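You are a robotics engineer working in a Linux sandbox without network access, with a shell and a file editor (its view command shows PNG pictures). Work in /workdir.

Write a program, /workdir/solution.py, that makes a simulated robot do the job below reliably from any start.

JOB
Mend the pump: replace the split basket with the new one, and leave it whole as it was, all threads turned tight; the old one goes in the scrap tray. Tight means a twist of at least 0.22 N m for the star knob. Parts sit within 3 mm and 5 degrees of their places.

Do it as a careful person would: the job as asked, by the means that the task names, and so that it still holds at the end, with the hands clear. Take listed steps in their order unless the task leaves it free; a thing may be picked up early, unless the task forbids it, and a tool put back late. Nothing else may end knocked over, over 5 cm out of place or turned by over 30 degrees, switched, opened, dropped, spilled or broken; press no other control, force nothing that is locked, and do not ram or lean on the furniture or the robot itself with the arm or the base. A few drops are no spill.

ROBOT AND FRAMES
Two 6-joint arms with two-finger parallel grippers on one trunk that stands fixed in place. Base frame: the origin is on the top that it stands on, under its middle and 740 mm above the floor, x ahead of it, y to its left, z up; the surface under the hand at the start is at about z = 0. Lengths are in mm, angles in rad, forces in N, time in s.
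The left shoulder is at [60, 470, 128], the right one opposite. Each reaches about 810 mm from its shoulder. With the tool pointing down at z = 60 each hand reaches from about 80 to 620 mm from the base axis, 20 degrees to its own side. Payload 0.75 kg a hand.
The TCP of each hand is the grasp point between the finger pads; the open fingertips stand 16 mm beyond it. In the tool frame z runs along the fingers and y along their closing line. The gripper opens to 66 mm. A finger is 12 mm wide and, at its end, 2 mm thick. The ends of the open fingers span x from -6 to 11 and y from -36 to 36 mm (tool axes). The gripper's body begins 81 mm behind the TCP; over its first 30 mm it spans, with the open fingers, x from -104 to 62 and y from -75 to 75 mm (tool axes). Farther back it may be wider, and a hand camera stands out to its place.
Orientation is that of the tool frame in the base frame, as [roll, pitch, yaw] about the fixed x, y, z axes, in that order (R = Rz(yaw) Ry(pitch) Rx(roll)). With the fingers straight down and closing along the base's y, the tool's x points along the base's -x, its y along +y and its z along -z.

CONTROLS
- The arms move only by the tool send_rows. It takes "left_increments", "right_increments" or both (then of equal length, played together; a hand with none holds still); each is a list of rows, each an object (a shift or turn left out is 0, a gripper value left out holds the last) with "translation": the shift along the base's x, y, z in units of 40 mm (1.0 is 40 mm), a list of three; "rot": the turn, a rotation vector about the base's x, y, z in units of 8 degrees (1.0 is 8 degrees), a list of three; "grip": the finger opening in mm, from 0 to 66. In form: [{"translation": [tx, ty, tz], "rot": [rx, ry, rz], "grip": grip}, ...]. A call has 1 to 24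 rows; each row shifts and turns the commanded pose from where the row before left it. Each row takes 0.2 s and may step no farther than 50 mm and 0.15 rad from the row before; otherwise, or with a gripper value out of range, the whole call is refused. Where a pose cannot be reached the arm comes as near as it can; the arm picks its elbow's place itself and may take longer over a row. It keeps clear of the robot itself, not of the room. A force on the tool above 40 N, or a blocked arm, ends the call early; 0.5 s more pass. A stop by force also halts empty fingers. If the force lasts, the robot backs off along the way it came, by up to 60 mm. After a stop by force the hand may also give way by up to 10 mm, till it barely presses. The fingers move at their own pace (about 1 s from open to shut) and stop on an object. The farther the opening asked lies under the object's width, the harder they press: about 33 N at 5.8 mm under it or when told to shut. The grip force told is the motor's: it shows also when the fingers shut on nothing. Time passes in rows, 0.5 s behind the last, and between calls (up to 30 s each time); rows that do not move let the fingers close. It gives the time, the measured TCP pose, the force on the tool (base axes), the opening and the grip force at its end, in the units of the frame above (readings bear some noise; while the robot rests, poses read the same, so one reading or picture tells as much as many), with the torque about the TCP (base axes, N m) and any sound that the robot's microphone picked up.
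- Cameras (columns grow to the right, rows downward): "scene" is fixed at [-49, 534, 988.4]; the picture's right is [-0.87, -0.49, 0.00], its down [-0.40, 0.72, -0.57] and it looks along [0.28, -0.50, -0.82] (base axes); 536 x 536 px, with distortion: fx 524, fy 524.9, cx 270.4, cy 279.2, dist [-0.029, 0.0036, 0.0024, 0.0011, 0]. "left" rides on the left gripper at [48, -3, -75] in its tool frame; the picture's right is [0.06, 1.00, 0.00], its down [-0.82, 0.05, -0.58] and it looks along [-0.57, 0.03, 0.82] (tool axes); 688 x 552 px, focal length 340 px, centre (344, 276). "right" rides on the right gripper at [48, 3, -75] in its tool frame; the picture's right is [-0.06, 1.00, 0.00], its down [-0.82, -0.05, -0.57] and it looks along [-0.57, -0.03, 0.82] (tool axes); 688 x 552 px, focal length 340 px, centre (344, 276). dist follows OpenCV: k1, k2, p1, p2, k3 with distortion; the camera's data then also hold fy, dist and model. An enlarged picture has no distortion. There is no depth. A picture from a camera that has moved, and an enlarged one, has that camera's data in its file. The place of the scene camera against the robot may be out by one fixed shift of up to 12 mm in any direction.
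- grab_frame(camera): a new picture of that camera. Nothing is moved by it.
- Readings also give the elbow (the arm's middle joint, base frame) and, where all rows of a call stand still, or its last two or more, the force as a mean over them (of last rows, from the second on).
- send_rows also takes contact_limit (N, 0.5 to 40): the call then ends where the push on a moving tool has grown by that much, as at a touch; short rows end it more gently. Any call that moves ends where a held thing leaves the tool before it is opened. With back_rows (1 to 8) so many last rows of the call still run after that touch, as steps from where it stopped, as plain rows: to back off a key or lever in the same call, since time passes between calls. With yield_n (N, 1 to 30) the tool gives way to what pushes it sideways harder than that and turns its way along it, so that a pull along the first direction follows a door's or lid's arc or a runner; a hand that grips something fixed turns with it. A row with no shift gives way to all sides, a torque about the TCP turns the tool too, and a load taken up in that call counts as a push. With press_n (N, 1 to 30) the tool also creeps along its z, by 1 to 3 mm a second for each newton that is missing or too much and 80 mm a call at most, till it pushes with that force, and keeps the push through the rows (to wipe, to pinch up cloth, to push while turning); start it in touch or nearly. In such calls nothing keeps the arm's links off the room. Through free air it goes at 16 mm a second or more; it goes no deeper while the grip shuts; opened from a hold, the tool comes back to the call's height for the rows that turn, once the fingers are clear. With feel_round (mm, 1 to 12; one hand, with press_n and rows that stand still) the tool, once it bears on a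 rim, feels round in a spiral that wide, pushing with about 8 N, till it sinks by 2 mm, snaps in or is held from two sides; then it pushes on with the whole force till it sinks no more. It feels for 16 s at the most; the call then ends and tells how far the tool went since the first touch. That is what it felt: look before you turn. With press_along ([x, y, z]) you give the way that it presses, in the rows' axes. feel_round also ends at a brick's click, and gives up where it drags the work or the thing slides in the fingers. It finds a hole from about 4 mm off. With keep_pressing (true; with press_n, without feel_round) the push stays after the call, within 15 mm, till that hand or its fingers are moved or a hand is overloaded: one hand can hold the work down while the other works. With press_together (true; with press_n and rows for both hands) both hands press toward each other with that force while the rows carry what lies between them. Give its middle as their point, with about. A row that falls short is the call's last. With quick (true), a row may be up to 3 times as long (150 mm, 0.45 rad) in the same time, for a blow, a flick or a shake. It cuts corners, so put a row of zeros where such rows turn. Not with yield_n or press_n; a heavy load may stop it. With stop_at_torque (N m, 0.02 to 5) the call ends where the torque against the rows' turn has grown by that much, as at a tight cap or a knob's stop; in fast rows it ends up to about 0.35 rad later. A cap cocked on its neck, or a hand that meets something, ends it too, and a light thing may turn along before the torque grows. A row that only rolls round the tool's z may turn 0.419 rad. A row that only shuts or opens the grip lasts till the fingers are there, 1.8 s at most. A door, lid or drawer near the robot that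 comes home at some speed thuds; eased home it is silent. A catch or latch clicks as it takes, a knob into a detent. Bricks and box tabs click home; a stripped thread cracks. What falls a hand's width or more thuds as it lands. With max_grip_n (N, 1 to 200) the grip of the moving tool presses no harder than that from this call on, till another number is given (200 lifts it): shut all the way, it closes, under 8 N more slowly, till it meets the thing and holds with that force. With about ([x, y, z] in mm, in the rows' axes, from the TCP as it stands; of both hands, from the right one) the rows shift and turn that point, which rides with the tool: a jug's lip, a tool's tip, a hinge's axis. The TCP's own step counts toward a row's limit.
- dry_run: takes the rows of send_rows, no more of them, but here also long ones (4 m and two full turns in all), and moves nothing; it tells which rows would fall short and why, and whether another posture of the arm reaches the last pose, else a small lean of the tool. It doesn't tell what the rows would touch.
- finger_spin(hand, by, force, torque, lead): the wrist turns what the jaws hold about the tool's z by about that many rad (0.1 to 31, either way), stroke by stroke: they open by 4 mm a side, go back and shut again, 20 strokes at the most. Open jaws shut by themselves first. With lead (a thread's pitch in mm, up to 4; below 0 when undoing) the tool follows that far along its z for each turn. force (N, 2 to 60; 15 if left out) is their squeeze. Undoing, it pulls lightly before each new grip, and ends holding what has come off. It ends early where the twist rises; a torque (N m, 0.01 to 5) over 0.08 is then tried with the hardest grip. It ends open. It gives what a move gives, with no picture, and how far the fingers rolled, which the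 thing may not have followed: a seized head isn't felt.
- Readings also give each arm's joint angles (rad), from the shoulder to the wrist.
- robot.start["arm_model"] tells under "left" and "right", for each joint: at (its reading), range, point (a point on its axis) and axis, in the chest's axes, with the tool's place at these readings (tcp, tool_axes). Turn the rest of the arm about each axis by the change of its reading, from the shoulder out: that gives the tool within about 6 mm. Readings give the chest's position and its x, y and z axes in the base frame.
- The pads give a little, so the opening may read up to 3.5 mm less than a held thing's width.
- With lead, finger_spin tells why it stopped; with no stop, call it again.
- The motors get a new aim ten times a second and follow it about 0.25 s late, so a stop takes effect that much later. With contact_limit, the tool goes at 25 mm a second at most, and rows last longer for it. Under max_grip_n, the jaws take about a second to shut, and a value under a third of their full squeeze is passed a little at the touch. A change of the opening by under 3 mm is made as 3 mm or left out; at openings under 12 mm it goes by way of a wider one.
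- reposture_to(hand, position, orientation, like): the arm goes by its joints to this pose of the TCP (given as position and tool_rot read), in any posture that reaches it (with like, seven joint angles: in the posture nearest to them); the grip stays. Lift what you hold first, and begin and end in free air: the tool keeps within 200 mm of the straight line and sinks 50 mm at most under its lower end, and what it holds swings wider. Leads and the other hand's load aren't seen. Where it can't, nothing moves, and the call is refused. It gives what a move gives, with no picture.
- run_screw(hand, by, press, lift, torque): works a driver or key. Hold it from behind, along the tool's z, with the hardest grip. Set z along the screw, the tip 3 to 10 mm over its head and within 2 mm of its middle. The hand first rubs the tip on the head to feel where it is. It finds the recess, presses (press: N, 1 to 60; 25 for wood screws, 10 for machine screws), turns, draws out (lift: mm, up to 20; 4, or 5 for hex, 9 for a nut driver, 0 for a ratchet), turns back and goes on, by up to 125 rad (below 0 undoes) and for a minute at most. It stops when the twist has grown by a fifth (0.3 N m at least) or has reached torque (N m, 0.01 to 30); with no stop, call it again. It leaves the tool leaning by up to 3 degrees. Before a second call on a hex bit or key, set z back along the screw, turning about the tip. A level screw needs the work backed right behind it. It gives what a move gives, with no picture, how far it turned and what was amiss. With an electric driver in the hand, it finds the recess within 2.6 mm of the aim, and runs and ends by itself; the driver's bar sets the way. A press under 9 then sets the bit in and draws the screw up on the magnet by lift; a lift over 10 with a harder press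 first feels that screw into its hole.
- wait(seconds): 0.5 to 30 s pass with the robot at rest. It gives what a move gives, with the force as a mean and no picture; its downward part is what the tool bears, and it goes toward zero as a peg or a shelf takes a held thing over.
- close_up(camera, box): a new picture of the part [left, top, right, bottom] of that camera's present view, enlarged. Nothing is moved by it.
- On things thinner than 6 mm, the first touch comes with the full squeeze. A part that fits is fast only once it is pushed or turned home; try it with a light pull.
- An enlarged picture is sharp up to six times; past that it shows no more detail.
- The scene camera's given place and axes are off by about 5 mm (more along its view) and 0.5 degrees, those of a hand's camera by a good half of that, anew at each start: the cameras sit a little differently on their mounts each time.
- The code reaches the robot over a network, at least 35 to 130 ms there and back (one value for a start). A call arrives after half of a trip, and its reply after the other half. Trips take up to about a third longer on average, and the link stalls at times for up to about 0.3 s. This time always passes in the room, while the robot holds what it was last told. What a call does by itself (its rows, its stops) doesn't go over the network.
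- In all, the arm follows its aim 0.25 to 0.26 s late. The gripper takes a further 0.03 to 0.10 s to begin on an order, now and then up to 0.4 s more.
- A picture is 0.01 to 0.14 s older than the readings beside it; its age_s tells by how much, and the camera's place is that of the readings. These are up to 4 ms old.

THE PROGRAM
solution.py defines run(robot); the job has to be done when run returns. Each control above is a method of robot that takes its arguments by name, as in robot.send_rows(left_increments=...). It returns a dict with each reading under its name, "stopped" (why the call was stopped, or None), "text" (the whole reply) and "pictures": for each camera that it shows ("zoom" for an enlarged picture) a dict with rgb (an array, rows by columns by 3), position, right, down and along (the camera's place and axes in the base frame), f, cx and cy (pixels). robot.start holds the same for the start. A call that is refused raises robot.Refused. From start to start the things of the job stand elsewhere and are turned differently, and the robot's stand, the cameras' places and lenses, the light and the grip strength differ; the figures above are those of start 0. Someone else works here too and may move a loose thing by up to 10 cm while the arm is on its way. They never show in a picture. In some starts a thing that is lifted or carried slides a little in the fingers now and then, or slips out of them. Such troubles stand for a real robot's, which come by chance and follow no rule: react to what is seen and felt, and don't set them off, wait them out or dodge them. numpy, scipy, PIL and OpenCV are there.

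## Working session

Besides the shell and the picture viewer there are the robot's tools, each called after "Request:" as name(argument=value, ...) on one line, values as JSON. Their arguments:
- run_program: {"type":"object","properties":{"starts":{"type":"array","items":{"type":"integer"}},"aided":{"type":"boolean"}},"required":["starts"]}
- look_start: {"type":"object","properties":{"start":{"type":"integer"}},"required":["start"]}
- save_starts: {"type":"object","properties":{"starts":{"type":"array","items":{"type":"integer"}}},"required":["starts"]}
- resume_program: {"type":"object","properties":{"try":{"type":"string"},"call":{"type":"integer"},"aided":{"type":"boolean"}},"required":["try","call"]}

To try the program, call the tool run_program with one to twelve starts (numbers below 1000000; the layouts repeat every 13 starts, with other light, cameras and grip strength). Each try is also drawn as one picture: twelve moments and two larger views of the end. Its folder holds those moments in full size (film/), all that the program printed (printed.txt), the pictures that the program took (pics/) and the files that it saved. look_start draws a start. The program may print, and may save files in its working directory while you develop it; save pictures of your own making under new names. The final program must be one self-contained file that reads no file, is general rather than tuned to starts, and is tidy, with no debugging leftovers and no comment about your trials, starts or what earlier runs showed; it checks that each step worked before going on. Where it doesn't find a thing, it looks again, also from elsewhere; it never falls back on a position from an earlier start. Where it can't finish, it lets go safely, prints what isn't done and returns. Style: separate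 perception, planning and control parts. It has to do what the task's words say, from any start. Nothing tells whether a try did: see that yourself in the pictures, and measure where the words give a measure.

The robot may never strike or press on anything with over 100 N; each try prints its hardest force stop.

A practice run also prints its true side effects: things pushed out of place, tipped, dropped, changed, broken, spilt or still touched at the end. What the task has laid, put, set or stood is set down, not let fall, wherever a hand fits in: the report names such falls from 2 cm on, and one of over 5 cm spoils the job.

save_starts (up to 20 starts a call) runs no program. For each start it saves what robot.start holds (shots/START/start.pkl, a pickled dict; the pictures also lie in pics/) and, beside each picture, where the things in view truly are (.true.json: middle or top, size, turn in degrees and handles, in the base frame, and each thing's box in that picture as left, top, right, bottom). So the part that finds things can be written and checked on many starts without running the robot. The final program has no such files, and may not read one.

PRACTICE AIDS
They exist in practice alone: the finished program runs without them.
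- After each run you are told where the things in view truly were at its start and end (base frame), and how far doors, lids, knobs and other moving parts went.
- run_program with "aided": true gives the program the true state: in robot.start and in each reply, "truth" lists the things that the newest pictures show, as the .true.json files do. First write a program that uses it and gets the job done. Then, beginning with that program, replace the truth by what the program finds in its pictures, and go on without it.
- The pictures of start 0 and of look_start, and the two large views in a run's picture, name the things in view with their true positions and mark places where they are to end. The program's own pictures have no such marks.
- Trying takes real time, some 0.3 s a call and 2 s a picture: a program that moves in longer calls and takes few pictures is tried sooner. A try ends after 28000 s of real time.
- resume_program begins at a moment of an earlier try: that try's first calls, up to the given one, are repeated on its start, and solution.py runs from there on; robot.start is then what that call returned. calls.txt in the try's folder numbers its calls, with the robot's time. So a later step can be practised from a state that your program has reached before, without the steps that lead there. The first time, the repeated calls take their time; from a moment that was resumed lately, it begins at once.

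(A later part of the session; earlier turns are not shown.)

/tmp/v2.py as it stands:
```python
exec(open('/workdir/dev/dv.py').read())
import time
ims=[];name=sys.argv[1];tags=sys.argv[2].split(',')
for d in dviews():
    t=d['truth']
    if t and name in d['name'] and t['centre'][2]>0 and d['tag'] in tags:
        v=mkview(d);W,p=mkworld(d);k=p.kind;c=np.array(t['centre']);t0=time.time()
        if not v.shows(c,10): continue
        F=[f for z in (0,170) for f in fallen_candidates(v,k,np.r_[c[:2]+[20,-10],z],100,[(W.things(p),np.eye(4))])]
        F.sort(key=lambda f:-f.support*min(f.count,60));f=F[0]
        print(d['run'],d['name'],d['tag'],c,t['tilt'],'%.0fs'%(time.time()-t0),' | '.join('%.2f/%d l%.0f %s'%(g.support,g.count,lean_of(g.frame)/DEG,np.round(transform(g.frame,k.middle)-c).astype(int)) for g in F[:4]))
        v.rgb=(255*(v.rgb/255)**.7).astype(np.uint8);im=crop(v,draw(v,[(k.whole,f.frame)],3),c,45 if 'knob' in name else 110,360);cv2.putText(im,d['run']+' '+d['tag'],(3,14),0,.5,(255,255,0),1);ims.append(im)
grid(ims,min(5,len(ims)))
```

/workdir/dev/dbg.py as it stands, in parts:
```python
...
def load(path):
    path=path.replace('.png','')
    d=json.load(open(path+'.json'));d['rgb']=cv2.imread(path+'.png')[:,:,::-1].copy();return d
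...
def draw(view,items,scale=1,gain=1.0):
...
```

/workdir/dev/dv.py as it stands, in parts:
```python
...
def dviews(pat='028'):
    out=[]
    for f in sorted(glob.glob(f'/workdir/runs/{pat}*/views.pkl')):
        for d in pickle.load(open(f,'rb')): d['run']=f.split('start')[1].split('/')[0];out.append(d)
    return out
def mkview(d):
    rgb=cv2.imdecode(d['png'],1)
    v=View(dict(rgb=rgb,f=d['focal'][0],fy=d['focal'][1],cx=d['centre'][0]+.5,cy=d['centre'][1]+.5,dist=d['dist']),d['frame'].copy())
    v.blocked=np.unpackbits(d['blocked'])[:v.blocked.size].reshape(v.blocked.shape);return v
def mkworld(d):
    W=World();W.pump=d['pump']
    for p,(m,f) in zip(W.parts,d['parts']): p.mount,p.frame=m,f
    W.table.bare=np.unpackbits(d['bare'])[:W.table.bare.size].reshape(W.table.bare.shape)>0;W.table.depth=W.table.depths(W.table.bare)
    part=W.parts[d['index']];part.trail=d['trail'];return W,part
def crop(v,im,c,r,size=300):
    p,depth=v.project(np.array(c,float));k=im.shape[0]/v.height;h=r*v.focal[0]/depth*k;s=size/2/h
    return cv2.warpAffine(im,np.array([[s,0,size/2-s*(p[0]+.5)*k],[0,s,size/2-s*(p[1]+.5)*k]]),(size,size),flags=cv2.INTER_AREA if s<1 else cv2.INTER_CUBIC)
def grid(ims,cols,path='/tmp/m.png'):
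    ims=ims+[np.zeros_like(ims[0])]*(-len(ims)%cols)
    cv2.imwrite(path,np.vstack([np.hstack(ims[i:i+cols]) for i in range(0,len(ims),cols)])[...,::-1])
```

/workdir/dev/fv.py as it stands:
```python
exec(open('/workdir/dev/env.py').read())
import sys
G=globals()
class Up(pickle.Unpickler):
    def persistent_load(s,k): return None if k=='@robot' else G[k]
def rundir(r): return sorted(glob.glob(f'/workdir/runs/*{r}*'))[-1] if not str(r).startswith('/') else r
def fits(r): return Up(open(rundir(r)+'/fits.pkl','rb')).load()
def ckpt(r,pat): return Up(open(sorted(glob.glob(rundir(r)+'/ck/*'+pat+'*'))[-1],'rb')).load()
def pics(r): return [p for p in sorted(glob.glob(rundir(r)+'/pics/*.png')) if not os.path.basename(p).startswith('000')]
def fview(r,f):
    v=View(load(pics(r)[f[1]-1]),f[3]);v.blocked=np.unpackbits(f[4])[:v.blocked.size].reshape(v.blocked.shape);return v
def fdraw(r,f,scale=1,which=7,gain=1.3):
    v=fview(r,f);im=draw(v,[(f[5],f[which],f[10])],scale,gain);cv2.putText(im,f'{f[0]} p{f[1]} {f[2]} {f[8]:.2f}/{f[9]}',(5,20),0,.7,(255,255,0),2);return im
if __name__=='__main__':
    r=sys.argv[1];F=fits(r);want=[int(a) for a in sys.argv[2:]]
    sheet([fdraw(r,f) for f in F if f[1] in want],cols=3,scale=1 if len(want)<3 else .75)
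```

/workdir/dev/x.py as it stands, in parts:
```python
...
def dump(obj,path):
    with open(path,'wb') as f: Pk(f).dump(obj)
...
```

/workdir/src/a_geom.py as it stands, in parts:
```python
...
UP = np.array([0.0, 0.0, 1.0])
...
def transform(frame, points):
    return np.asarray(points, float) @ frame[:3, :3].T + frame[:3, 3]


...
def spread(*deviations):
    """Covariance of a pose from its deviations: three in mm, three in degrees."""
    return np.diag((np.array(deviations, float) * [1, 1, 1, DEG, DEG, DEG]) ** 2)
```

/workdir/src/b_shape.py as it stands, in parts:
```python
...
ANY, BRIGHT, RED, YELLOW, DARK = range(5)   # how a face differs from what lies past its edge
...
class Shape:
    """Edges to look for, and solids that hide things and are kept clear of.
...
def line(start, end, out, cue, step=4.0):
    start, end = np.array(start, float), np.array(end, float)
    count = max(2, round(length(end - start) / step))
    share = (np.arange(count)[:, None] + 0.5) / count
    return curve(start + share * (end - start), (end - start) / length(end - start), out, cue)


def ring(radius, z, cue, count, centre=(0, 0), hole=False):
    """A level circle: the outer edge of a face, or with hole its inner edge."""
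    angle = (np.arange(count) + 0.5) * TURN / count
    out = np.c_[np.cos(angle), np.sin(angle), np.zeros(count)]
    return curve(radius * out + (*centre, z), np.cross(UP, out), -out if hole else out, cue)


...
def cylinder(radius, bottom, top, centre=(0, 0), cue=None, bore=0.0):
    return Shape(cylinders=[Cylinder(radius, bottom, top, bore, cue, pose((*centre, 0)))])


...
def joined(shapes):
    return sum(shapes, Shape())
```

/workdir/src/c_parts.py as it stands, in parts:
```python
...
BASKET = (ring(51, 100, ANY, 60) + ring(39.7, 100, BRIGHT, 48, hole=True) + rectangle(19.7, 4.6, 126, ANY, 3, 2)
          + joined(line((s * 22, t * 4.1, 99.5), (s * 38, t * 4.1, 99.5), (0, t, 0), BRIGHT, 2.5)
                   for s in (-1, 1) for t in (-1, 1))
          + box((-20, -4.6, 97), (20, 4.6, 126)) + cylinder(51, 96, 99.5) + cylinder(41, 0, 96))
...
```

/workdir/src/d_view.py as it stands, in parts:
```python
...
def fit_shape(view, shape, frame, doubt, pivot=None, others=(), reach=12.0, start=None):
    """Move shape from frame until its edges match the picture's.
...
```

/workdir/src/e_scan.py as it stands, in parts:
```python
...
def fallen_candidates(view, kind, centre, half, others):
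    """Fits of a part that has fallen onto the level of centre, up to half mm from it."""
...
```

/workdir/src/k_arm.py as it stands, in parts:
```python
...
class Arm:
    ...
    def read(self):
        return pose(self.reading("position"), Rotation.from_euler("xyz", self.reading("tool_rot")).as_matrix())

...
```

```bash
cd /workdir; for r in runs/028_*; do echo $r; grep -E "DROP|LANDED" $r/notes.txt | cut -c1-190; done; grep -l "left the tool" runs/0*/notes.txt | tr '\n' ' '
```

```text
runs/028_start66
 103    DROP star knob row 5 of 22 at [283.3 195.9 340.3] v [  98.9  -34.9 -125.4]
 119  LANDED star knob trail [329.4 207.9 259.5] pump [179.4 100.6   0.  -92.3   0. ] None
 168    DROP star knob row 4 of 24 at [199.9  98.  358.5] v [76.6 17.8 50. ]
 183  LANDED star knob trail [250.5  90.8 289.3] pump [179.7 100.2   0.  -92.2   0. ] None
 196    DROP clamp bar row 5 of 24 at [273.1 171.8 325.8] v [  94.6  -11.3 -134. ]
 212  LANDED clamp bar trail [318.4 196.7 259.3] pump [179.7 100.5   0.  -92.1   0. ] None
 227    DROP strainer lid row 8 of 20 at [315.  176.5 284.8] v [  87.7   34.9 -139.5]
 243  LANDED strainer lid trail [350.5 221.9 141.3] pump [180.  100.5   0.  -92.1   0. ] None
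 261    DROP split basket row 1 of 18 at [179.9  93.5 358.3] v [-2.   4.8 98.7]
 276  LANDED split basket trail [240.9  32.1 258.8] pump [179.9 100.4   0.  -92.1   0. ] None
runs/028_start68
 137    DROP star knob row 2 of 16 at [ 295.1 -135.3  303.4] v [  -8.9 -154.5  -18.6]
 153  LANDED star knob trail [ 308.  -153.   215.5] pump [204.2 -33.7   0.  -97.2   0. ] None
 191    DROP star knob row 5 of 24 at [214.7 -97.1 342.3] v [  91.7   50.8 -137. ]
 207  LANDED star knob trail [259.3 -97.6 271. ] pump [203.4 -34.5   0.  -97.2   0. ] None
 221    DROP clamp bar row 2 of 27 at [259.8 -86.2 332.1] v [ 89.8 -97.6  87.8]
 236  LANDED clamp bar trail [ 290.9 -107.1  306.5] pump [203.6 -33.7   0.  -97.2   0. ] None
 249    DROP strainer lid row 5 of 24 at [ 225.7 -145.4  371.3] v [ 79.7 -14.6 -53.6]
 264  LANDED strainer lid trail [ 275.  -156.5  265.9] pump [203.4 -33.8   0.  -97.2   0. ] None
 283    DROP split basket row 1 of 19 at [207.7   7.5 368.3] v [  3.6 108.7  77.4]
 298  LANDED split basket trail [203.3  68.2 265.3] pump [202.7 -33.7   0.  -97.2   0. ] None
runs/028_start69
  63    DROP new basket row 4 of 25 at [ 342.9 -384.9  311.1] v [-18.4  -8.3 123.4]
  78  LANDED new basket trail [ 317.3 -348.3  203.6] pump [233.5 -48.9   0.  -81.6   0. ] ([257.0, -459.0, 46.0], -96.0, 82, [-28.0, 120.0])
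 174    DROP star knob row 5 of 22 at [145.6 -91.3 321.7] v [-156.4  -77.3   -4.6]
 190  LANDED star knob trail [  84.2 -131.7  271.8] pump [234.2 -50.3   0.  -81.8   0. ] ([483.0, -132.0, 16.0], -21.0, 56, [-13.0, 46.0])
 231    DROP star knob row 6 of 29 at [ 246.7 -150.5  347.1] v [ 82.8 -21.3 -44.6]
 246  LANDED star knob trail [ 314.5 -167.8  274.4] pump [233.8 -49.2   0.  -81.8   0. ] ([238.0, -141.0, 182.0], -8.0, 45, [152.0, 212.0])
 259    DROP clamp bar row 1 of 26 at [256.3 -82.9 315.8] v [ 80.4 -72.9  74.7]
 274  LANDED clamp bar trail [ 306.  -120.4  319.1] pump [233.6 -49.3   0.  -81.6   0. ] ([228.0, -48.0, 228.0], 9.0, 11, [206.0, 251.0])
runs/028_start70
 119    DROP star knob row 3 of 25 at [288.2 -48.  334.2] v [ 53.3 -53.8 -32.4]
 131  LANDED star knob trail [333.2 -84.5 261.1] pump [191.1 -26.8   0.  -84.7   0. ] ([735.0, -507.0, -723.0], -26.0, 59, [-749.0, -698.0])
 169    DROP star knob row 2 of 31 at [164.3 -37.5 348.1] v [126.8  -3.2  91.2]
 185  LANDED star knob trail [228.2 -26.9 314.9] pump [190.9 -26.1   0.  -84.6   0. ] ([499.0, 327.0, 20.0], 0.0, 90, [-6.0, 47.0])
 199    DROP clamp bar row 1 of 30 at [214.5 -57.5 316.5] v [ 80.6 -73.5  75. ]
 214  LANDED clamp bar trail [262.1 -95.8 320.8] pump [190.3 -26.1   0.  -84.6   0. ] ([188.0, -112.0, 187.0], 13.0, 90, [174.0, 200.0])
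 228    DROP strainer lid row 3 of 22 at [267.9 -32.4 381.6] v [106.  -11.4  83. ]
 243  LANDED strainer lid trail [329.7 -25.2 289. ] pump [190.7 -26.1   0.  -84.8   0. ] ([238.0, -18.0, 210.0], -83.0, 42, [147.0, 274.0])
 262    DROP split basket row 3 of 19 at [199.8  70.1 378. ] v [ -6.4 112.7  65.1]
 277  LANDED split basket trail [233.   76.3 230.2] pump [190.4 -25.9   0.  -84.7   0. ] ([181.0, 209.0, 46.0], -87.0, 82, [-15.0, 106.0])
runs/028_start71
  47    DROP new basket row 4 of 20 at [ 361.6 -451.1  186.2] v [22.1 30.3  3.2]
  63  LANDED new basket trail [ 374.7 -426.5   62.5] pump [269.7 -30.7   0.  -86.4   0. ] ([357.0, -446.0, 64.0], -58.0, 0, [0.0, 127.0])
 164    DROP star knob row 7 of 16 at [ 473.6 -112.1  193.9] v [  64.1  -34.4 -151.8]
 180  LANDED star knob trail [ 497.6 -143.9   75.2] pump [268.1 -29.1   0.  -86.1   0. ] ([616.0, -333.0, 16.0], -53.0, 56, [-13.0, 46.0])
 219    DROP star knob row 4 of 16 at [ 115.4 -106.6  264. ] v [  -8.    57.8 -171.5]
 231  LANDED star knob trail [102.1 -97.5 146.5] pump [268.8 -31.5   0.  -86.    0. ] ([-391.0, 92.0, -724.0], 4.0, 56, [-753.0, -694.0])
 245    DROP clamp bar row 6 of 27 at [192.4  47.6 333. ] v [-16.1  22.5 -35.5]
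 262  LANDED clamp bar trail [179.3  72.2 273.6] pump [268.8 -30.1   0.  -85.9   0. ] ([184.0, 150.0, 7.0], 15.0, 0, [0.0, 14.0])
 276    DROP strainer lid row 1 of 27 at [303.5 -32.5 348.6] v [104.    9.3  71.4]
 291  LANDED strainer lid trail [381.  -14.6 329.3] pump [268.7 -30.3   0.  -85.9   0. ] ([274.0, -26.0, 189.0], -84.0, 5, [156.0, 222.0])
runs/028_start74
  48    DROP new basket row 8 of 11 at [ 431.4 -418.8  188.6] v [0. 0. 0.]
  64  LANDED new basket trail [ 420.4 -421.6   55.4] pump [183.7  82.1   0.  -89.4   0. ] ([340.0, -349.0, 46.0], 43.0, 82, [-35.0, 126.0])
 102    DROP star knob row 7 of 24 at [152.5 161.3 323.7] v [-85.4   5.4 -84.2]
 118  LANDED star knob trail [ 81.3 178.4 217.3] pump [183.4  82.2   0.  -89.4   0. ] None
 165    DROP star knob row 3 of 18 at [174.6 160.6 293.3] v [57.3 77.8 -7.2]
 181  LANDED star knob trail [200.2 189.2 208.6] pump [183.3  81.4   0.  -89.4   0. ] None
 195    DROP clamp bar row 3 of 25 at [276.6  85.4 329.9] v [106.3  15.7  74.7]
 210  LANDED clamp bar trail [308.9  71.1 309.1] pump [183.5  82.    0.  -89.4   0. ] None
 224    DROP strainer lid row 1 of 25 at [193.2 139.6 313.5] v [  4.2 149.    0.7]
 240  LANDED strainer lid trail [200.8 183.2 236.9] pump [183.5  81.9   0.  -89.4   0. ] None
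runs/028_start75
  46    DROP new basket row 8 of 16 at [ 438.2 -531.5  195.7] v [ 80.8 -32.6  -7.5]
  62  LANDED new basket trail [ 473.2 -536.5   64.4] pump [198.5 -77.6   0.  -62.4   0. ] ([422.0, -516.0, 64.0], -38.0, 0, [0.0, 127.0])
 105    DROP star knob row 3 of 17 at [383.6 -47.1 300.2] v [154.5  -8.4   6.3]
 121  LANDED star knob trail [427.2 -31.3 243.5] pump [199.1 -78.2   0.  -62.3   0. ] None
 158    DROP star knob row 6 of 17 at [  91.3 -198.7  215.4] v [ -89.5   28.6 -132.6]
 174  LANDED star knob trail [  39.4 -199.6  128.3] pump [198.7 -78.3   0.  -62.4   0. ] None
 187    DROP clamp bar row 7 of 21 at [355.  -81.3 291.9] v [ 81.5  -2.6 -86.3]
 203  LANDED clamp bar trail [407.3 -84.5 197.9] pump [198.9 -77.6   0.  -62.4   0. ] None
 229  LANDED strainer lid trail [198.1 -78.5 219.4] pump [198.6 -78.    0.  -62.4   0. ] None
runs/028_start76
  91    DROP star knob row 7 of 27 at [291.6 177.2 338.9] v [ 87.3  55.4 -54. ]
 107  LANDED star knob trail [351.1 223.7 257.2] pump [300.1  98.5   0.  135.5   0. ] ([274.0, 155.0, 186.0], -149.0, 0, [171.0, 200.0])
 156    DROP star knob row 8 of 18 at [341.1 323.1 192.1] v [  40.9  122.2 -130.7]
 172  LANDED star knob trail [342.6 392.8  85. ] pump [301.1  99.6   0.  135.4   0. ] ([325.0, 190.0, 17.0], -178.0, 61, [-15.0, 48.0])
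 186    DROP clamp bar row 7 of 37 at [312.5 229.6 330.3] v [ 20.3  37.8 -26.4]
 201  LANDED clamp bar trail [325.7 250.9 282.7] pump [301.3  99.8   0.  135.7   0. ] ([283.0, 268.0, 7.0], 151.0, 180, [0.0, 14.0])
 214    DROP strainer lid row 8 of 39 at [144.1 150.8 382.5] v [-122.8  -28.4    4.8]
 227  LANDED strainer lid trail [ 46.7 135.8 326.7] pump [301.5  99.5   0.  135.8   0. ] ([-171.0, 65.0, 31.0], -32.0, 141, [-47.0, 109.0])
 244    DROP split basket row 8 of 33 at [282.   78.3 407.3] v [-34.4 -31.3  -0.4]
 259  LANDED split basket trail [275.1   4.2 294.3] pump [301.4  99.6   0.  135.8   0. ] ([302.0, 103.0, 117.0], 49.0, 0, [53.0, 180.0])
runs/010_start8/notes.txt runs/016_start1/notes.txt runs/021_start15/notes.txt runs/023_start21/notes.txt runs/024_start21/notes.txt runs/025_start26/notes.txt runs/025_start27/notes.txt runs/025_start28/notes.txt runs/025_start30/notes.txt runs/025_start31/notes.txt runs/025_start32/notes.txt runs/025_start33/notes.txt runs/025_start35/notes.txt runs/025_start36/notes.txt runs/025_start38/notes.txt runs/026_start26/notes.txt runs/026_start27/notes.txt runs/026_start28/notes.txt runs/026_start29/notes.txt runs/026_start30/notes.txt runs/026_start31/notes.txt runs/026_start32/notes.txt runs/026_start33/notes.txt runs/026_start34/notes.txt runs/026_start35/notes.txt runs/026_start36/notes.txt runs/026_start38/notes.txt runs/027_start52/notes.txt runs/027_start53/notes.txt runs/027_start54/notes.txt runs/027_start55/notes.txt runs/027_start56/notes.txt runs/027_start57/notes.txt runs/027_start59/notes.txt runs/027_start60/notes.txt runs/027_start61/notes.txt runs/027_start62/notes.txt runs/027_start63/notes.txt runs/028_start66/notes.txt runs/028_start68/notes.txt runs/028_start69/notes.txt runs/028_start70/notes.txt runs/028_start71/notes.txt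 runs/028_start74/notes.txt runs/028_start75/notes.txt runs/028_start76/notes.txt 
```

```bash
cd /workdir; for r in runs/02[1-7]*; do grep -H -B3 "left the tool" $r/notes.txt 2>/dev/null | grep -E "REPLY.*left the tool" | cut -c1-200; done | head -40
```

```text
runs/021_start15/notes.txt: 401          REPLY send_rows ['stopped in row 6 (right hand): the held thing left the tool; the commanded pose is now the measured one']
runs/023_start21/notes.txt: 540          REPLY send_rows ['stopped in row 10 (left hand): the held thing left the tool; the commanded pose is now the measured one']
runs/023_start21/notes.txt: 573         REPLY send_rows ['stopped in row 10 (left hand): the held thing left the tool; the commanded pose is now the measured one']
runs/023_start21/notes.txt: 589         REPLY send_rows ['stopped in row 11 (left hand): the held thing left the tool; the commanded pose is now the measured one']
runs/023_start21/notes.txt: 606         REPLY send_rows ['stopped in row 11 (left hand): the held thing left the tool; the commanded pose is now the measured one']
runs/024_start21/notes.txt: 544          REPLY send_rows ['stopped in row 9 (left hand): the held thing left the tool; the commanded pose is now the measured one']
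runs/024_start21/notes.txt: 566         REPLY send_rows ['stopped in row 11 (left hand): the held thing left the tool; the commanded pose is now the measured one']
runs/025_start26/notes.txt: 462          REPLY send_rows ['stopped in row 9 (right hand): the held thing left the tool; the commanded pose is now the measured one']
runs/025_start26/notes.txt: 614          REPLY send_rows ['stopped in row 8 (left hand): the held thing left the tool; the commanded pose is now the measured one']
runs/025_start27/notes.txt: 144           REPLY send_rows ['stopped in row 10 (left hand): the held thing left the tool; the commanded pose is now the measured one']
runs/025_start27/notes.txt: 419          REPLY send_rows ['stopped in row 9 (left hand): the held thing left the tool; the commanded pose is now the measured one']
runs/025_start27/notes.txt: 505          REPLY send_rows ['stopped in row 9 (left hand): the held thing left the tool; the commanded pose is now the measured one']
runs/025_start28/notes.txt: 502          REPLY send_rows ['stopped in row 10 (right hand): the held thing left the tool; the commanded pose is now the measured one']
runs/025_start28/notes.txt: 610          REPLY send_rows ['stopped in row 11 (right hand): the held thing left the tool; the commanded pose is now the measured one']
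runs/025_start30/notes.txt: 413          REPLY send_rows ['stopped in row 10 (right hand): the held thing left the tool; the commanded pose is now the measured one']
runs/025_start30/notes.txt: 538          REPLY send_rows ['stopped in row 10 (right hand): the held thing left the tool; the commanded pose is now the measured one']
runs/025_start31/notes.txt: 461          REPLY send_rows ['stopped in row 11 (right hand): the held thing left the tool; the commanded pose is now the measured one']
runs/025_start31/notes.txt: 617          REPLY send_rows ['stopped in row 9 (right hand): the held thing left the tool; the commanded pose is now the measured one']
runs/025_start32/notes.txt: 453          REPLY send_rows ['stopped in row 9 (right hand): the held thing left the tool; the commanded pose is now the measured one']
runs/025_start32/notes.txt: 577          REPLY send_rows ['stopped in row 9 (right hand): the held thing left the tool; the commanded pose is now the measured one']
runs/025_start33/notes.txt: 179           REPLY send_rows ['stopped in row 10 (right hand): the held thing left the tool; the commanded pose is now the measured one']
runs/025_start33/notes.txt: 427          REPLY send_rows ['stopped in row 9 (right hand): the held thing left the tool; the commanded pose is now the measured one']
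runs/025_start33/notes.txt: 546          REPLY send_rows ['stopped in row 10 (right hand): the held thing left the tool; the commanded pose is now the measured one']
runs/025_start35/notes.txt: 367          REPLY send_rows ['stopped in row 9 (left hand): the held thing left the tool; the commanded pose is now the measured one']
runs/025_start35/notes.txt: 452          REPLY send_rows ['stopped in row 9 (left hand): the held thing left the tool; the commanded pose is now the measured one']
runs/025_start36/notes.txt: 384          REPLY send_rows ['stopped in row 9 (right hand): the held thing left the tool; the commanded pose is now the measured one']
runs/025_start36/notes.txt: 514          REPLY send_rows ['stopped in row 9 (right hand): the held thing left the tool; the commanded pose is now the measured one']
runs/025_start38/notes.txt: 394          REPLY send_rows ['stopped in row 9 (left hand): the held thing left the tool; the commanded pose is now the measured one']
runs/025_start38/notes.txt: 480          REPLY send_rows ['stopped in row 9 (left hand): the held thing left the tool; the commanded pose is now the measured one']
runs/026_start26/notes.txt: 244         REPLY send_rows ['stopped in row 7 (right hand): the held thing left the tool; the commanded pose is now the measured one']
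runs/026_start35/notes.txt: 126          REPLY send_rows ['stopped in row 10 (left hand): the held thing left the tool; the commanded pose is now the measured one']
runs/027_start52/notes.txt: 451          REPLY send_rows ['stopped in row 9 (right hand): the held thing left the tool; the commanded pose is now the measured one']
runs/027_start52/notes.txt: 597          REPLY send_rows ['stopped in row 9 (left hand): the held thing left the tool; the commanded pose is now the measured one']
runs/027_start53/notes.txt: 129           REPLY send_rows ['stopped in row 9 (left hand): the held thing left the tool; the commanded pose is now the measured one']
runs/027_start53/notes.txt: 398          REPLY send_rows ['stopped in row 8 (left hand): the held thing left the tool; the commanded pose is now the measured one']
runs/027_start53/notes.txt: 481          REPLY send_rows ['stopped in row 9 (left hand): the held thing left the tool; the commanded pose is now the measured one']
runs/027_start54/notes.txt: 508          REPLY send_rows ['head pan, tilt: [-0.264, 0.881]', 'stopped in row 10 (right hand): the held thing left the tool; the commanded pose is now the measured one']
runs/027_start54/notes.txt: 626          REPLY send_rows ['head pan, tilt: [-0.264, 0.881]', 'stopped in row 9 (right hand): the held thing left the tool; the commanded pose is now the measured one']
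runs/027_start55/notes.txt: 414          REPLY send_rows ['stopped in row 10 (right hand): the held thing left the tool; the commanded pose is now the measured one']
runs/027_start55/notes.txt: 538          REPLY send_rows ['stopped in row 10 (right hand): the held thing left the tool; the commanded pose is now the measured one']
```

```bash
cd /workdir; for r in runs/02[1-7]*; do python3 - $r <<'E'
import sys,re
L=open(sys.argv[1]+'/notes.txt').read().split('\n');last='';step=''
for i,l in enumerate(L):
    if '=====' in l: step=l.strip()[:50]
    if '# EMPTY HAND' in l:
        m=[x for x in L[max(0,i-12):i] if '!!' in x]
        print(sys.argv[1][5:],step,'|',m[-1].strip()[:130] if m else '?')
E
done
```

```text
021_start15 99  ===== star knob table t 199.9 real 234 | 229       !! Mishap centre_on the pump has shifted
021_start15 99  ===== star knob table t 199.9 real 234 | 249       !! Mishap stroke the fingers missed the star knob
021_start15 386  ===== new basket seat t 721.5 real 762 | 401       !! Mishap send stopped in row 6 (right hand): the held thing left the tool; the commanded pose is now the measured one
021_start15 386  ===== new basket seat t 721.5 real 762 | 470     !! Failure find the new basket is nowhere to be seen
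021_start21 353  ===== new basket seat t 655.7 real 741 | 362       !! Mishap see_closely the new basket is not where it was
021_start21 514  ===== star knob seat t 912.4 real 1054 | 586       !! Mishap centre_on the star knob is not where it was
021_start21 514  ===== star knob seat t 912.4 real 1054 | 663     !! Failure find the star knob is nowhere to be seen
023_start21 514  ===== star knob seat t 912.5 real 0 | 540       !! Mishap send stopped in row 10 (left hand): the held thing left the tool; the commanded pose is now the measured one
023_start21 514  ===== star knob seat t 912.5 real 0 | 555     !! Mishap reach the fingers met something at the star knob
023_start21 514  ===== star knob seat t 912.5 real 0 | 573      !! Mishap send stopped in row 10 (left hand): the held thing left the tool; the commanded pose is now the measured one
023_start21 514  ===== star knob seat t 912.5 real 0 | 589      !! Mishap send stopped in row 11 (left hand): the held thing left the tool; the commanded pose is now the measured one
023_start21 514  ===== star knob seat t 912.5 real 0 | 606      !! Mishap send stopped in row 11 (left hand): the held thing left the tool; the commanded pose is now the measured one
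023_start21 514  ===== star knob seat t 912.5 real 0 | 613   !! Failure bring the star knob does not come to rest at its place
024_start21 514  ===== star knob seat t 912.5 real 0 | 550       !! Mishap travel the left hand has no clear way
025_start29 36  ===== star knob table t 67.6 real 101 | 79     !! Mishap travel the right hand has no clear way
025_start29 36  ===== star knob table t 67.6 real 101 | 81     !! Mishap travel the right hand has no clear way
025_start29 36  ===== star knob table t 67.6 real 101 | 83     !! Mishap travel the right hand has no clear way
025_start29 36  ===== star knob table t 67.6 real 101 | 85     !! Mishap travel the right hand has no clear way
025_start29 36  ===== star knob table t 67.6 real 101 | 87     !! Mishap travel the right hand has no clear way
025_start29 36  ===== star knob table t 67.6 real 101 | 89     !! Mishap travel the right hand has no clear way
025_start29 36  ===== star knob table t 67.6 real 101 | 91     !! Mishap travel the right hand has no clear way
025_start29 36  ===== star knob table t 67.6 real 101 | 93     !! Mishap travel the right hand has no clear way
025_start29 36  ===== star knob table t 67.6 real 101 | 95     !! Mishap travel the right hand has no clear way
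025_start29 36  ===== star knob table t 67.6 real 101 | 97   !! Failure bring the right hand has no clear way
025_start29 36  ===== star knob table t 67.6 real 101 | 99    !! Mishap travel the right hand has no clear way
025_start29 36  ===== star knob table t 67.6 real 101 | 101    !! Mishap travel the right hand has no clear way
025_start30 310  ===== strainer lid seat t 703.7 real 712 | 318       !! Mishap see_closely the strainer lid is not where it was
025_start31 416  ===== star knob seat t 891.4 real 896 | 424       !! Mishap see_closely the star knob is not where it was
025_start32 300  ===== new basket seat t 716.0 real 736 | 309       !! Mishap see_closely the new basket is not where it was
025_start34 132  ===== star knob table t 394.6 real 461 | 174     !! Mishap travel the left hand has no clear way
025_start34 132  ===== star knob table t 394.6 real 461 | 176     !! Mishap travel the left hand has no clear way
025_start34 132  ===== star knob table t 394.6 real 461 | 178     !! Mishap travel the left hand has no clear way
025_start34 132  ===== star knob table t 394.6 real 461 | 180     !! Mishap travel the left hand has no clear way
025_start34 132  ===== star knob table t 394.6 real 461 | 182     !! Mishap travel the left hand has no clear way
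025_start34 132  ===== star knob table t 394.6 real 461 | 184     !! Mishap travel the left hand has no clear way
025_start34 132  ===== star knob table t 394.6 real 461 | 186     !! Mishap travel the left hand has no clear way
025_start34 132  ===== star knob table t 394.6 real 461 | 188     !! Mishap travel the left hand has no clear way
025_start34 132  ===== star knob table t 394.6 real 461 | 190     !! Mishap travel the left hand has no clear way
025_start34 132  ===== star knob table t 394.6 real 461 | 192   !! Failure bring the left hand has no clear way
025_start34 132  ===== star knob table t 394.6 real 461 | 194    !! Mishap travel the left hand has no clear way
025_start34 132  ===== star knob table t 394.6 real 461 | 196    !! Mishap travel the left hand has no clear way
027_start52 294  ===== new basket seat t 689.9 real 705 | 304       !! Mishap see_closely the new basket is not where it was
027_start54 358  ===== new basket seat t 932.9 real 983 | 367       !! Mishap see_closely the new basket is not where it was
027_start56 443  ===== star knob seat t 905.4 real 958 | 451       !! Mishap see_closely the star knob is not where it was
027_start58 34  ===== star knob table t 54.9 real 84 | 129       !! Mishap look the star knob is not where it was
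027_start58 411  ===== star knob seat t 894.9 real 932 | 426       !! Mishap see_closely the star knob is not where it was
027_start58 411  ===== star knob seat t 894.9 real 932 | 445       !! Mishap see_closely the star knob is not where it was
027_start58 411  ===== star knob seat t 894.9 real 932 | 458       !! Mishap see_closely the star knob is not where it was
027_start58 411  ===== star knob seat t 894.9 real 932 | 471       !! Mishap see_closely the star knob is not where it was
027_start58 411  ===== star knob seat t 894.9 real 932 | 484       !! Mishap see_closely the star knob is not where it was
027_start58 411  ===== star knob seat t 894.9 real 932 | 488   !! Failure bring the star knob does not come to rest at its place
027_start60 393  ===== clamp bar seat t 1006.9 real 1071 | 406       !! Mishap send stopped in row 7 (left hand): the held thing left the tool; the commanded pose is now the measured one
027_start63 309  ===== new basket seat t 605.7 real 585 | 321       !! Mishap send stopped in row 9 (left hand): the held thing left the tool; the commanded pose is now the measured one
027_start63 309  ===== new basket seat t 605.7 real 585 | 387     !! Failure find the new basket is nowhere to be seen
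```

```bash
cd /workdir; for x in "021_start15 396 404" "027_start60 400 420" "027_start63 315 326"; do set -- $x; echo == $1; awk -v a=$2 -v b=$3 '$1>=a && $1<=b' runs/$1/notes.txt | grep -v "fit part\|hardest" | cut -c1-210; done
```

```text
== 021_start15
 397      settled p [ 271.7 -366.3  119.7] [-0.2 -0.8 -0.9 -0.2  0.2  0.1] F [-0.2, 0.2, -1.4] tw 0.01 w 25.1 0.1
 398     clasp p [ 271.8 -366.2  119.9]  F [-0.3, -0.1, -0.8] tw -0.01 w 8.0 31.9
 399     lifted p [ 273.  -367.5  181.8]  F [-0.6, -0.7, -0.8] tw -0.03 w 8.0 32.4
 400     held new basket [ 273.3 -366.4  124.7   89.     1. ] true [([265.0, -366.0, 125.0], 88.0, 0)] hold [ 38.7  -0.2 113.7]
 401          REPLY send_rows ['stopped in row 6 (right hand): the held thing left the tool; the commanded pose is now the measured one']
 401       !! Mishap send stopped in row 6 (right hand): the held thing left the tool; the commanded pose is now the measured one
 401   # EMPTY HAND
== 027_start60
 401       swept left 1 p [ 38.6 187.3  53.3] [-0.3  1.1 -0.1  0.1  0.1 -0.5] F [-1.2, -0.8, -0.6] tw 0.00 w 43.0 0.0
 402        match left (4.0, 2.0) 1.00/81 [ 1.7 -0.5 -0.2  0.1 -0.   0.2] pic 84
 402       ->  [ 39.5 175.9   0.  -94.9   0. ] err [ 7.2 -8.2  2.6 -1.9 -3.6 -4.6]
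 402      clamp bar believed [ 39.5 175.9   7.  -94.9   0. ] true [([26.0, 174.0, 7.0], -97.0, 0)]
 402      settled p [ 38.4 187.3  53.4] [-2.   1.1 -0.1  0.1  0.1 -0.7] F [-1.2, -0.8, -0.6] tw 0.00 w 43.0 0.0
 404      settled p [ 40.  176.3  20.2] [ 0.4 -0.2  0.4 -0.  -0.2 -0.1] F [0.8, 0.0, 0.6] tw -0.03 w 43.0 0.1
 405     clasp p [ 39.7 176.2  20.4]  F [-0.1, 2.5, 0.0] tw 0.03 w 25.5 30.6
 406          REPLY send_rows ['stopped in row 7 (left hand): the held thing left the tool; the commanded pose is now the measured one']
 406       !! Mishap send stopped in row 7 (left hand): the held thing left the tool; the commanded pose is now the measured one
 406   # EMPTY HAND
 412   # TRACK clamp bar
 412    # find clamp bar
 413     swept left 1 p [ 43.7 232.5 313.9] [-1.   2.   2.5 -0.8  0.2  0.2] F [0.9, 0.0, -0.4] tw 0.04 w 43.0 0.0
 415     swept left 1 p [ 40.5 199.9 210.3] [ 0.4  0.1  0.8 -0.1 -0.4 -0.1] F [-0.6, 0.7, -1.1] tw 0.01 w 43.0 0.0
 416      match left (25.0, 6.0) 0.98/106 [ 0.2 -0.4  0.2  0.1 -0.   0. ] pic 86
 416     ->  [ 38.6 175.    0.   84.7   0. ] err [12.8 -7.8  1.4 -2.  -3.9 -2.5]
 416    clamp bar believed [ 38.6 175.    7.   84.7   0. ] true [([27.0, 173.0, 7.0], -97.0, 0)]
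 416   clamp bar believed [ 38.6 175.    7.   84.7   0. ] true [([27.0, 173.0, 7.0], -97.0, 0)]
 417    plan left tilt 16 cost 38 None
 417    # find pump
 418     swept left 1 p [246.   65.7 366.9] [-1.1  0.3  1.8 -0.1  0.1  0.2] F [0.7, -2.2, 3.6] tw -0.02 w 43.0 0.1
 419      match left (1.5, 0.5) 0.90/321 [-0.3 -0.1 -0.1  0.   0.   0.1] pic 88
 419     ->  [274.    7.    0.  -88.4   0. ] err [12.8 -0.5  1.2  0.  -4.3 -0. ]
 419    pump [274.    7.    0.  -88.4   0. ] true [([261.0, 2.0, 184.0], -90.0, 0)] [([260.0, -71.0, 117.0], -90.0, 0)]
 419    # find clamp bar
 420     swept left 1 p [ 39.7 201.6 211.4] [-0.6  2.2  1.9 -0.5 -0.1 -0. ] F [-1.0, 1.0, 0.0] tw -0.02 w 43.0 0.1
== 027_start63
 315      match left (12.0, 5.0) 0.97/160 [-1.9 -0.9  0.2  0.  -0.1 -0.2] pic 79
 315     ->  [-42.7 131.8   0.  153.3   0. ] err [-4.8 -2.6  0.9 -0.6  1.8 -0.5]
 315    new basket believed [-42.7 131.8  63.  153.3   0. ] true [([-44.0, 135.0, 64.0], -27.0, 0)]
 315    plan left tilt 8 cost 27 None
 315    # take left
 315     # reach left
 317       swept left 2 p [-46.7 132.2 155. ] [-1.2 -1.   0.  -0.4  0.  -0.3] F [-0.6, -1.5, -1.3] tw 0.01 w 25.0 0.1
 318        match left (4.0, 2.0) 0.87/129 [-0.2 -0.7 -0.6 -0.1 -0.1  0.2] pic 80
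 318       ->  [-43.  131.4   0.  153.5   0. ] err [-5.2 -2.7  0.8 -0.4  1.9  0.2]
 318      new basket believed [-43.  131.4  63.  153.5   0. ] true [([-44.0, 135.0, 64.0], -27.0, 0)]
 318      settled p [-46.6 132.3 155.5] [-0.8 -0.5  0.5 -0.4 -0.  -0.5] F [-0.6, -1.5, -1.3] tw 0.01 w 25.0 0.1
 319      settled p [-42.3 130.8 121.1] [-0.8  0.2  0.8 -0.5 -0.  -0.2] F [0.0, 0.5, -0.7] tw -0.01 w 25.0 0.1
 320     clasp p [-42.3 130.7 121.2]  F [0.3, 0.4, -0.4] tw -0.00 w 8.2 25.9
 321       !! Mishap send stopped in row 9 (left hand): the held thing left the tool; the commanded pose is now the measured one
 321   # EMPTY HAND
 326     WATCH new basket [-44. 135.  64.] -> [-149.  123.   46.] -70.0 82
```

```bash
cd /workdir; time python3 /tmp/v2.py basket 200 2>&1 | cut -c1-250
```

```text
69 new basket 200 [ 257. -459.   46.] 82 10s 0.61/279 l80 [11  2 -2] | 0.52/275 l63 [-7 -4 10] | 0.51/230 l2 [-9 26 16] | 0.51/282 l80 [12 -3 -5]
70 split basket 200 [181. 209.  46.] 82 9s 0.67/261 l82 [ 7 -5 -3] | 0.45/196 l63 [ 26 -18  11] | 0.44/277 l82 [-1  0 -8] | 0.39/194 l65 [ 14 -16  15]
71 new basket 200 [ 357. -446.   64.] 0 10s 0.87/181 l1 [ 4 -3 -1] | 0.86/181 l1 [ 4 -3 -1] | 0.48/157 l82 [-22 -22 -18] | 0.40/193 l64 [ 48 -21  -5]
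74 new basket 200 [ 340. -349.   46.] 82 10s 0.75/255 l82 [-5 -5  0] | 0.55/260 l80 [-4  1 -8] | 0.43/244 l61 [-19 -33   9] | 0.68/37 l3 [120  45 188]
75 new basket 200 [ 422. -516.   64.] 0 9s 0.77/195 l1 [ 2 10  0] | 0.74/196 l1 [ 3 10  0] | 0.74/196 l1 [ 3 10  0] | 0.44/273 l63 [-30 -51  -4]
76 split basket 200 [302. 103. 117.] 0 10s 0.53/134 l63 [ 23 -61 -57] | 0.53/133 l65 [ 43 -95 113] | 0.51/97 l81 [ 25 -35 -71] | 0.50/221 l62 [  61 -109  112]
real	0m57.821s
user	0m55.220s
sys	0m2.011s
```

View /tmp/m.png

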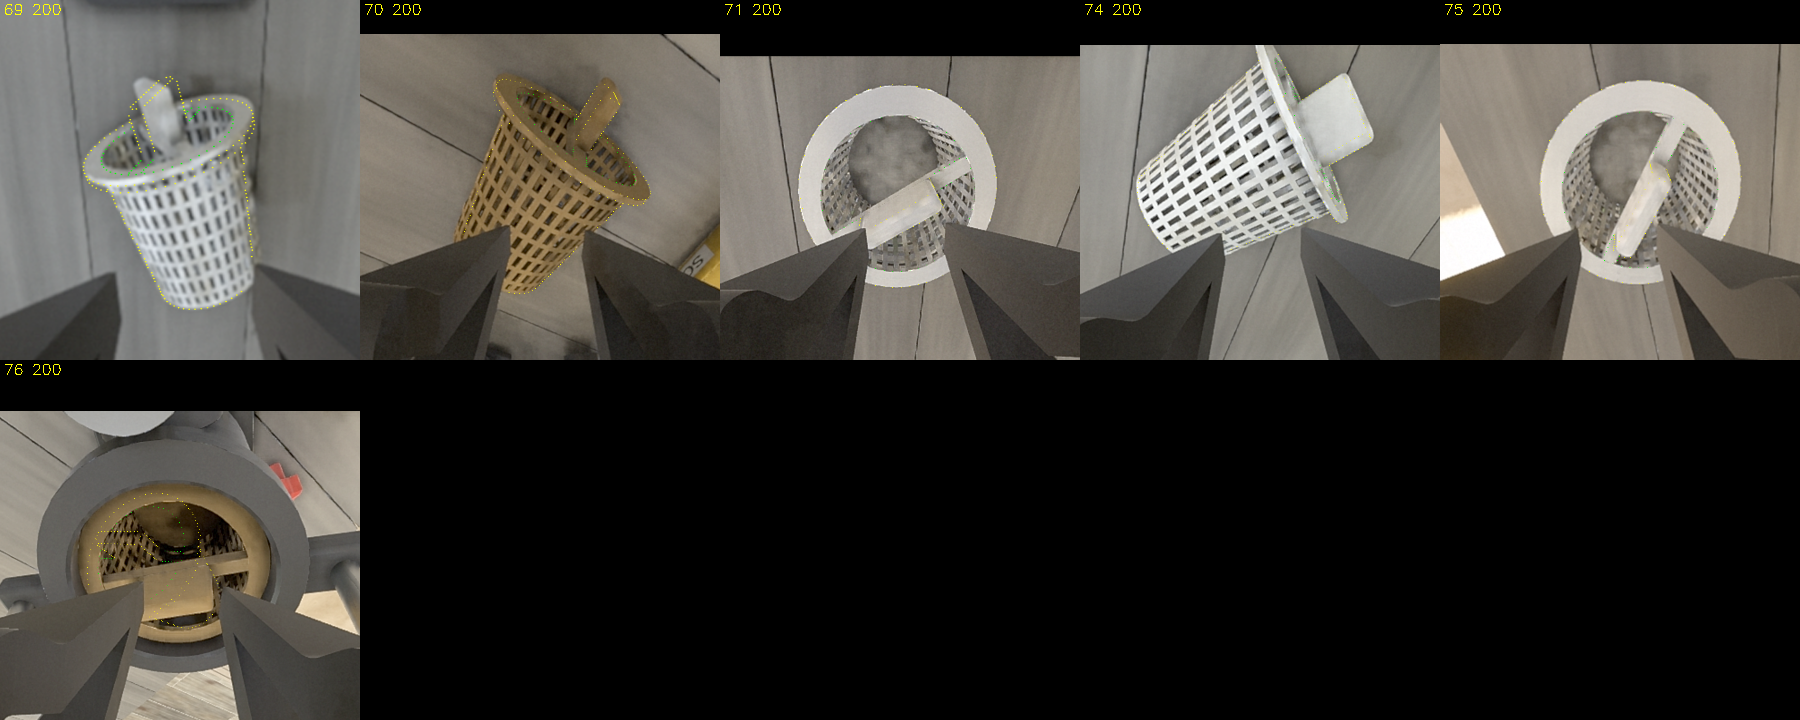

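```bash
cd /workdir; cat > /tmp/v3.py <<'E'
exec(open('/workdir/dev/dv.py').read())
import itertools
def model(r0,r1,zf,zb=0,rf=51):
    return (Shape(BASKET.edges, boxes=BASKET.boxes) + cylinder(rf, zf, 99.5) + ring(rf, zf, ANY, 60) + ring(r0, zb, ANY, 48)
                + joined(cylinder(r0 + (r1-r0)*(z + 6) / 96, z, z + 12, cue=ANY) for z in range(0, 96, 12))
                + joined(line((s * 20, t * 4.6, 102), (s * 20, t * 4.6, 124), (s, t, 0), ANY, 2) for s in (-1, 1) for t in (-1, 1)))
D=[]
for d in dviews():
    t=d['truth']
    if t and 'basket' in d['name'] and t['tilt']>70 and d['tag'] in('200','280') :
        v=mkview(d);W,p=mkworld(d);k=p.kind;c=np.array(t['centre'])
        F=fallen_candidates(v,k,np.r_[c[:2],0],40,[]);f=max(F,key=lambda f:f.support*min(f.count,60));D.append((d,v,f.frame))
pickle.dump([(d,f) for d,v,f in D],open('/tmp/lying.pkl','wb'))
for r0,r1,zf in itertools.product((30,31,32,33),(40,41,42,43),(96,)):
    m=model(r0,r1,zf);S=[fit_shape(v,m,f,spread(3,3,3,3,3,3),transform(f,UP*63),(),4).support for d,v,f in D]
    print(r0,r1,zf,'%.3f'%np.mean(S),np.round(S,2).tolist())
E
python3 /tmp/v3.py
```

```text
30 40 96 0.708 [0.59, 0.65, 0.83, 0.75, 0.7, 0.74]
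30 41 96 0.709 [0.52, 0.6, 0.84, 0.78, 0.78, 0.74]
30 42 96 0.736 [0.63, 0.64, 0.83, 0.78, 0.78, 0.75]
30 43 96 0.724 [0.64, 0.61, 0.84, 0.76, 0.76, 0.74]
31 40 96 0.698 [0.55, 0.58, 0.84, 0.78, 0.74, 0.71]
31 41 96 0.728 [0.61, 0.67, 0.82, 0.79, 0.76, 0.71]
31 42 96 0.721 [0.62, 0.67, 0.81, 0.78, 0.7, 0.75]
31 43 96 0.716 [0.62, 0.64, 0.83, 0.76, 0.7, 0.74]
32 40 96 0.710 [0.55, 0.6, 0.84, 0.77, 0.73, 0.76]
32 41 96 0.732 [0.59, 0.67, 0.84, 0.76, 0.78, 0.75]
32 42 96 0.714 [0.61, 0.67, 0.83, 0.74, 0.67, 0.75]
32 43 96 0.711 [0.58, 0.68, 0.83, 0.76, 0.67, 0.75]
33 40 96 0.731 [0.56, 0.62, 0.85, 0.79, 0.78, 0.78]
33 41 96 0.717 [0.58, 0.66, 0.86, 0.76, 0.66, 0.78]
33 42 96 0.717 [0.6, 0.67, 0.81, 0.76, 0.71, 0.75]
33 43 96 0.717 [0.61, 0.69, 0.82, 0.77, 0.7, 0.72]
```

```bash
cd /workdir; cat > /tmp/v4.py <<'E'
exec(open('/workdir/dev/dv.py').read())
exec(open('/tmp/v3.py').read().split('\n',2)[2].split('D=[]')[0])
D=pickle.load(open('/tmp/lying.pkl','rb'));ims=[]
m=model(31,41,96)
for d,f in D:
    if d['run']=='69' and d['tag']=='280': continue
    if d['run']=='74' and d['tag']=='280': continue
    v=mkview(d);f=fit_shape(v,m,f,spread(3,3,3,3,3,3),transform(f,UP*63),(),4).frame
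    v.rgb=(170*(v.rgb/255)**.7).astype(np.uint8)
    ims.append(crop(v,draw(v,[(m,f)],3),transform(f,UP*63),90,700))
grid(ims,2)
E
python3 /tmp/v4.py
```

```text
(no output)
```

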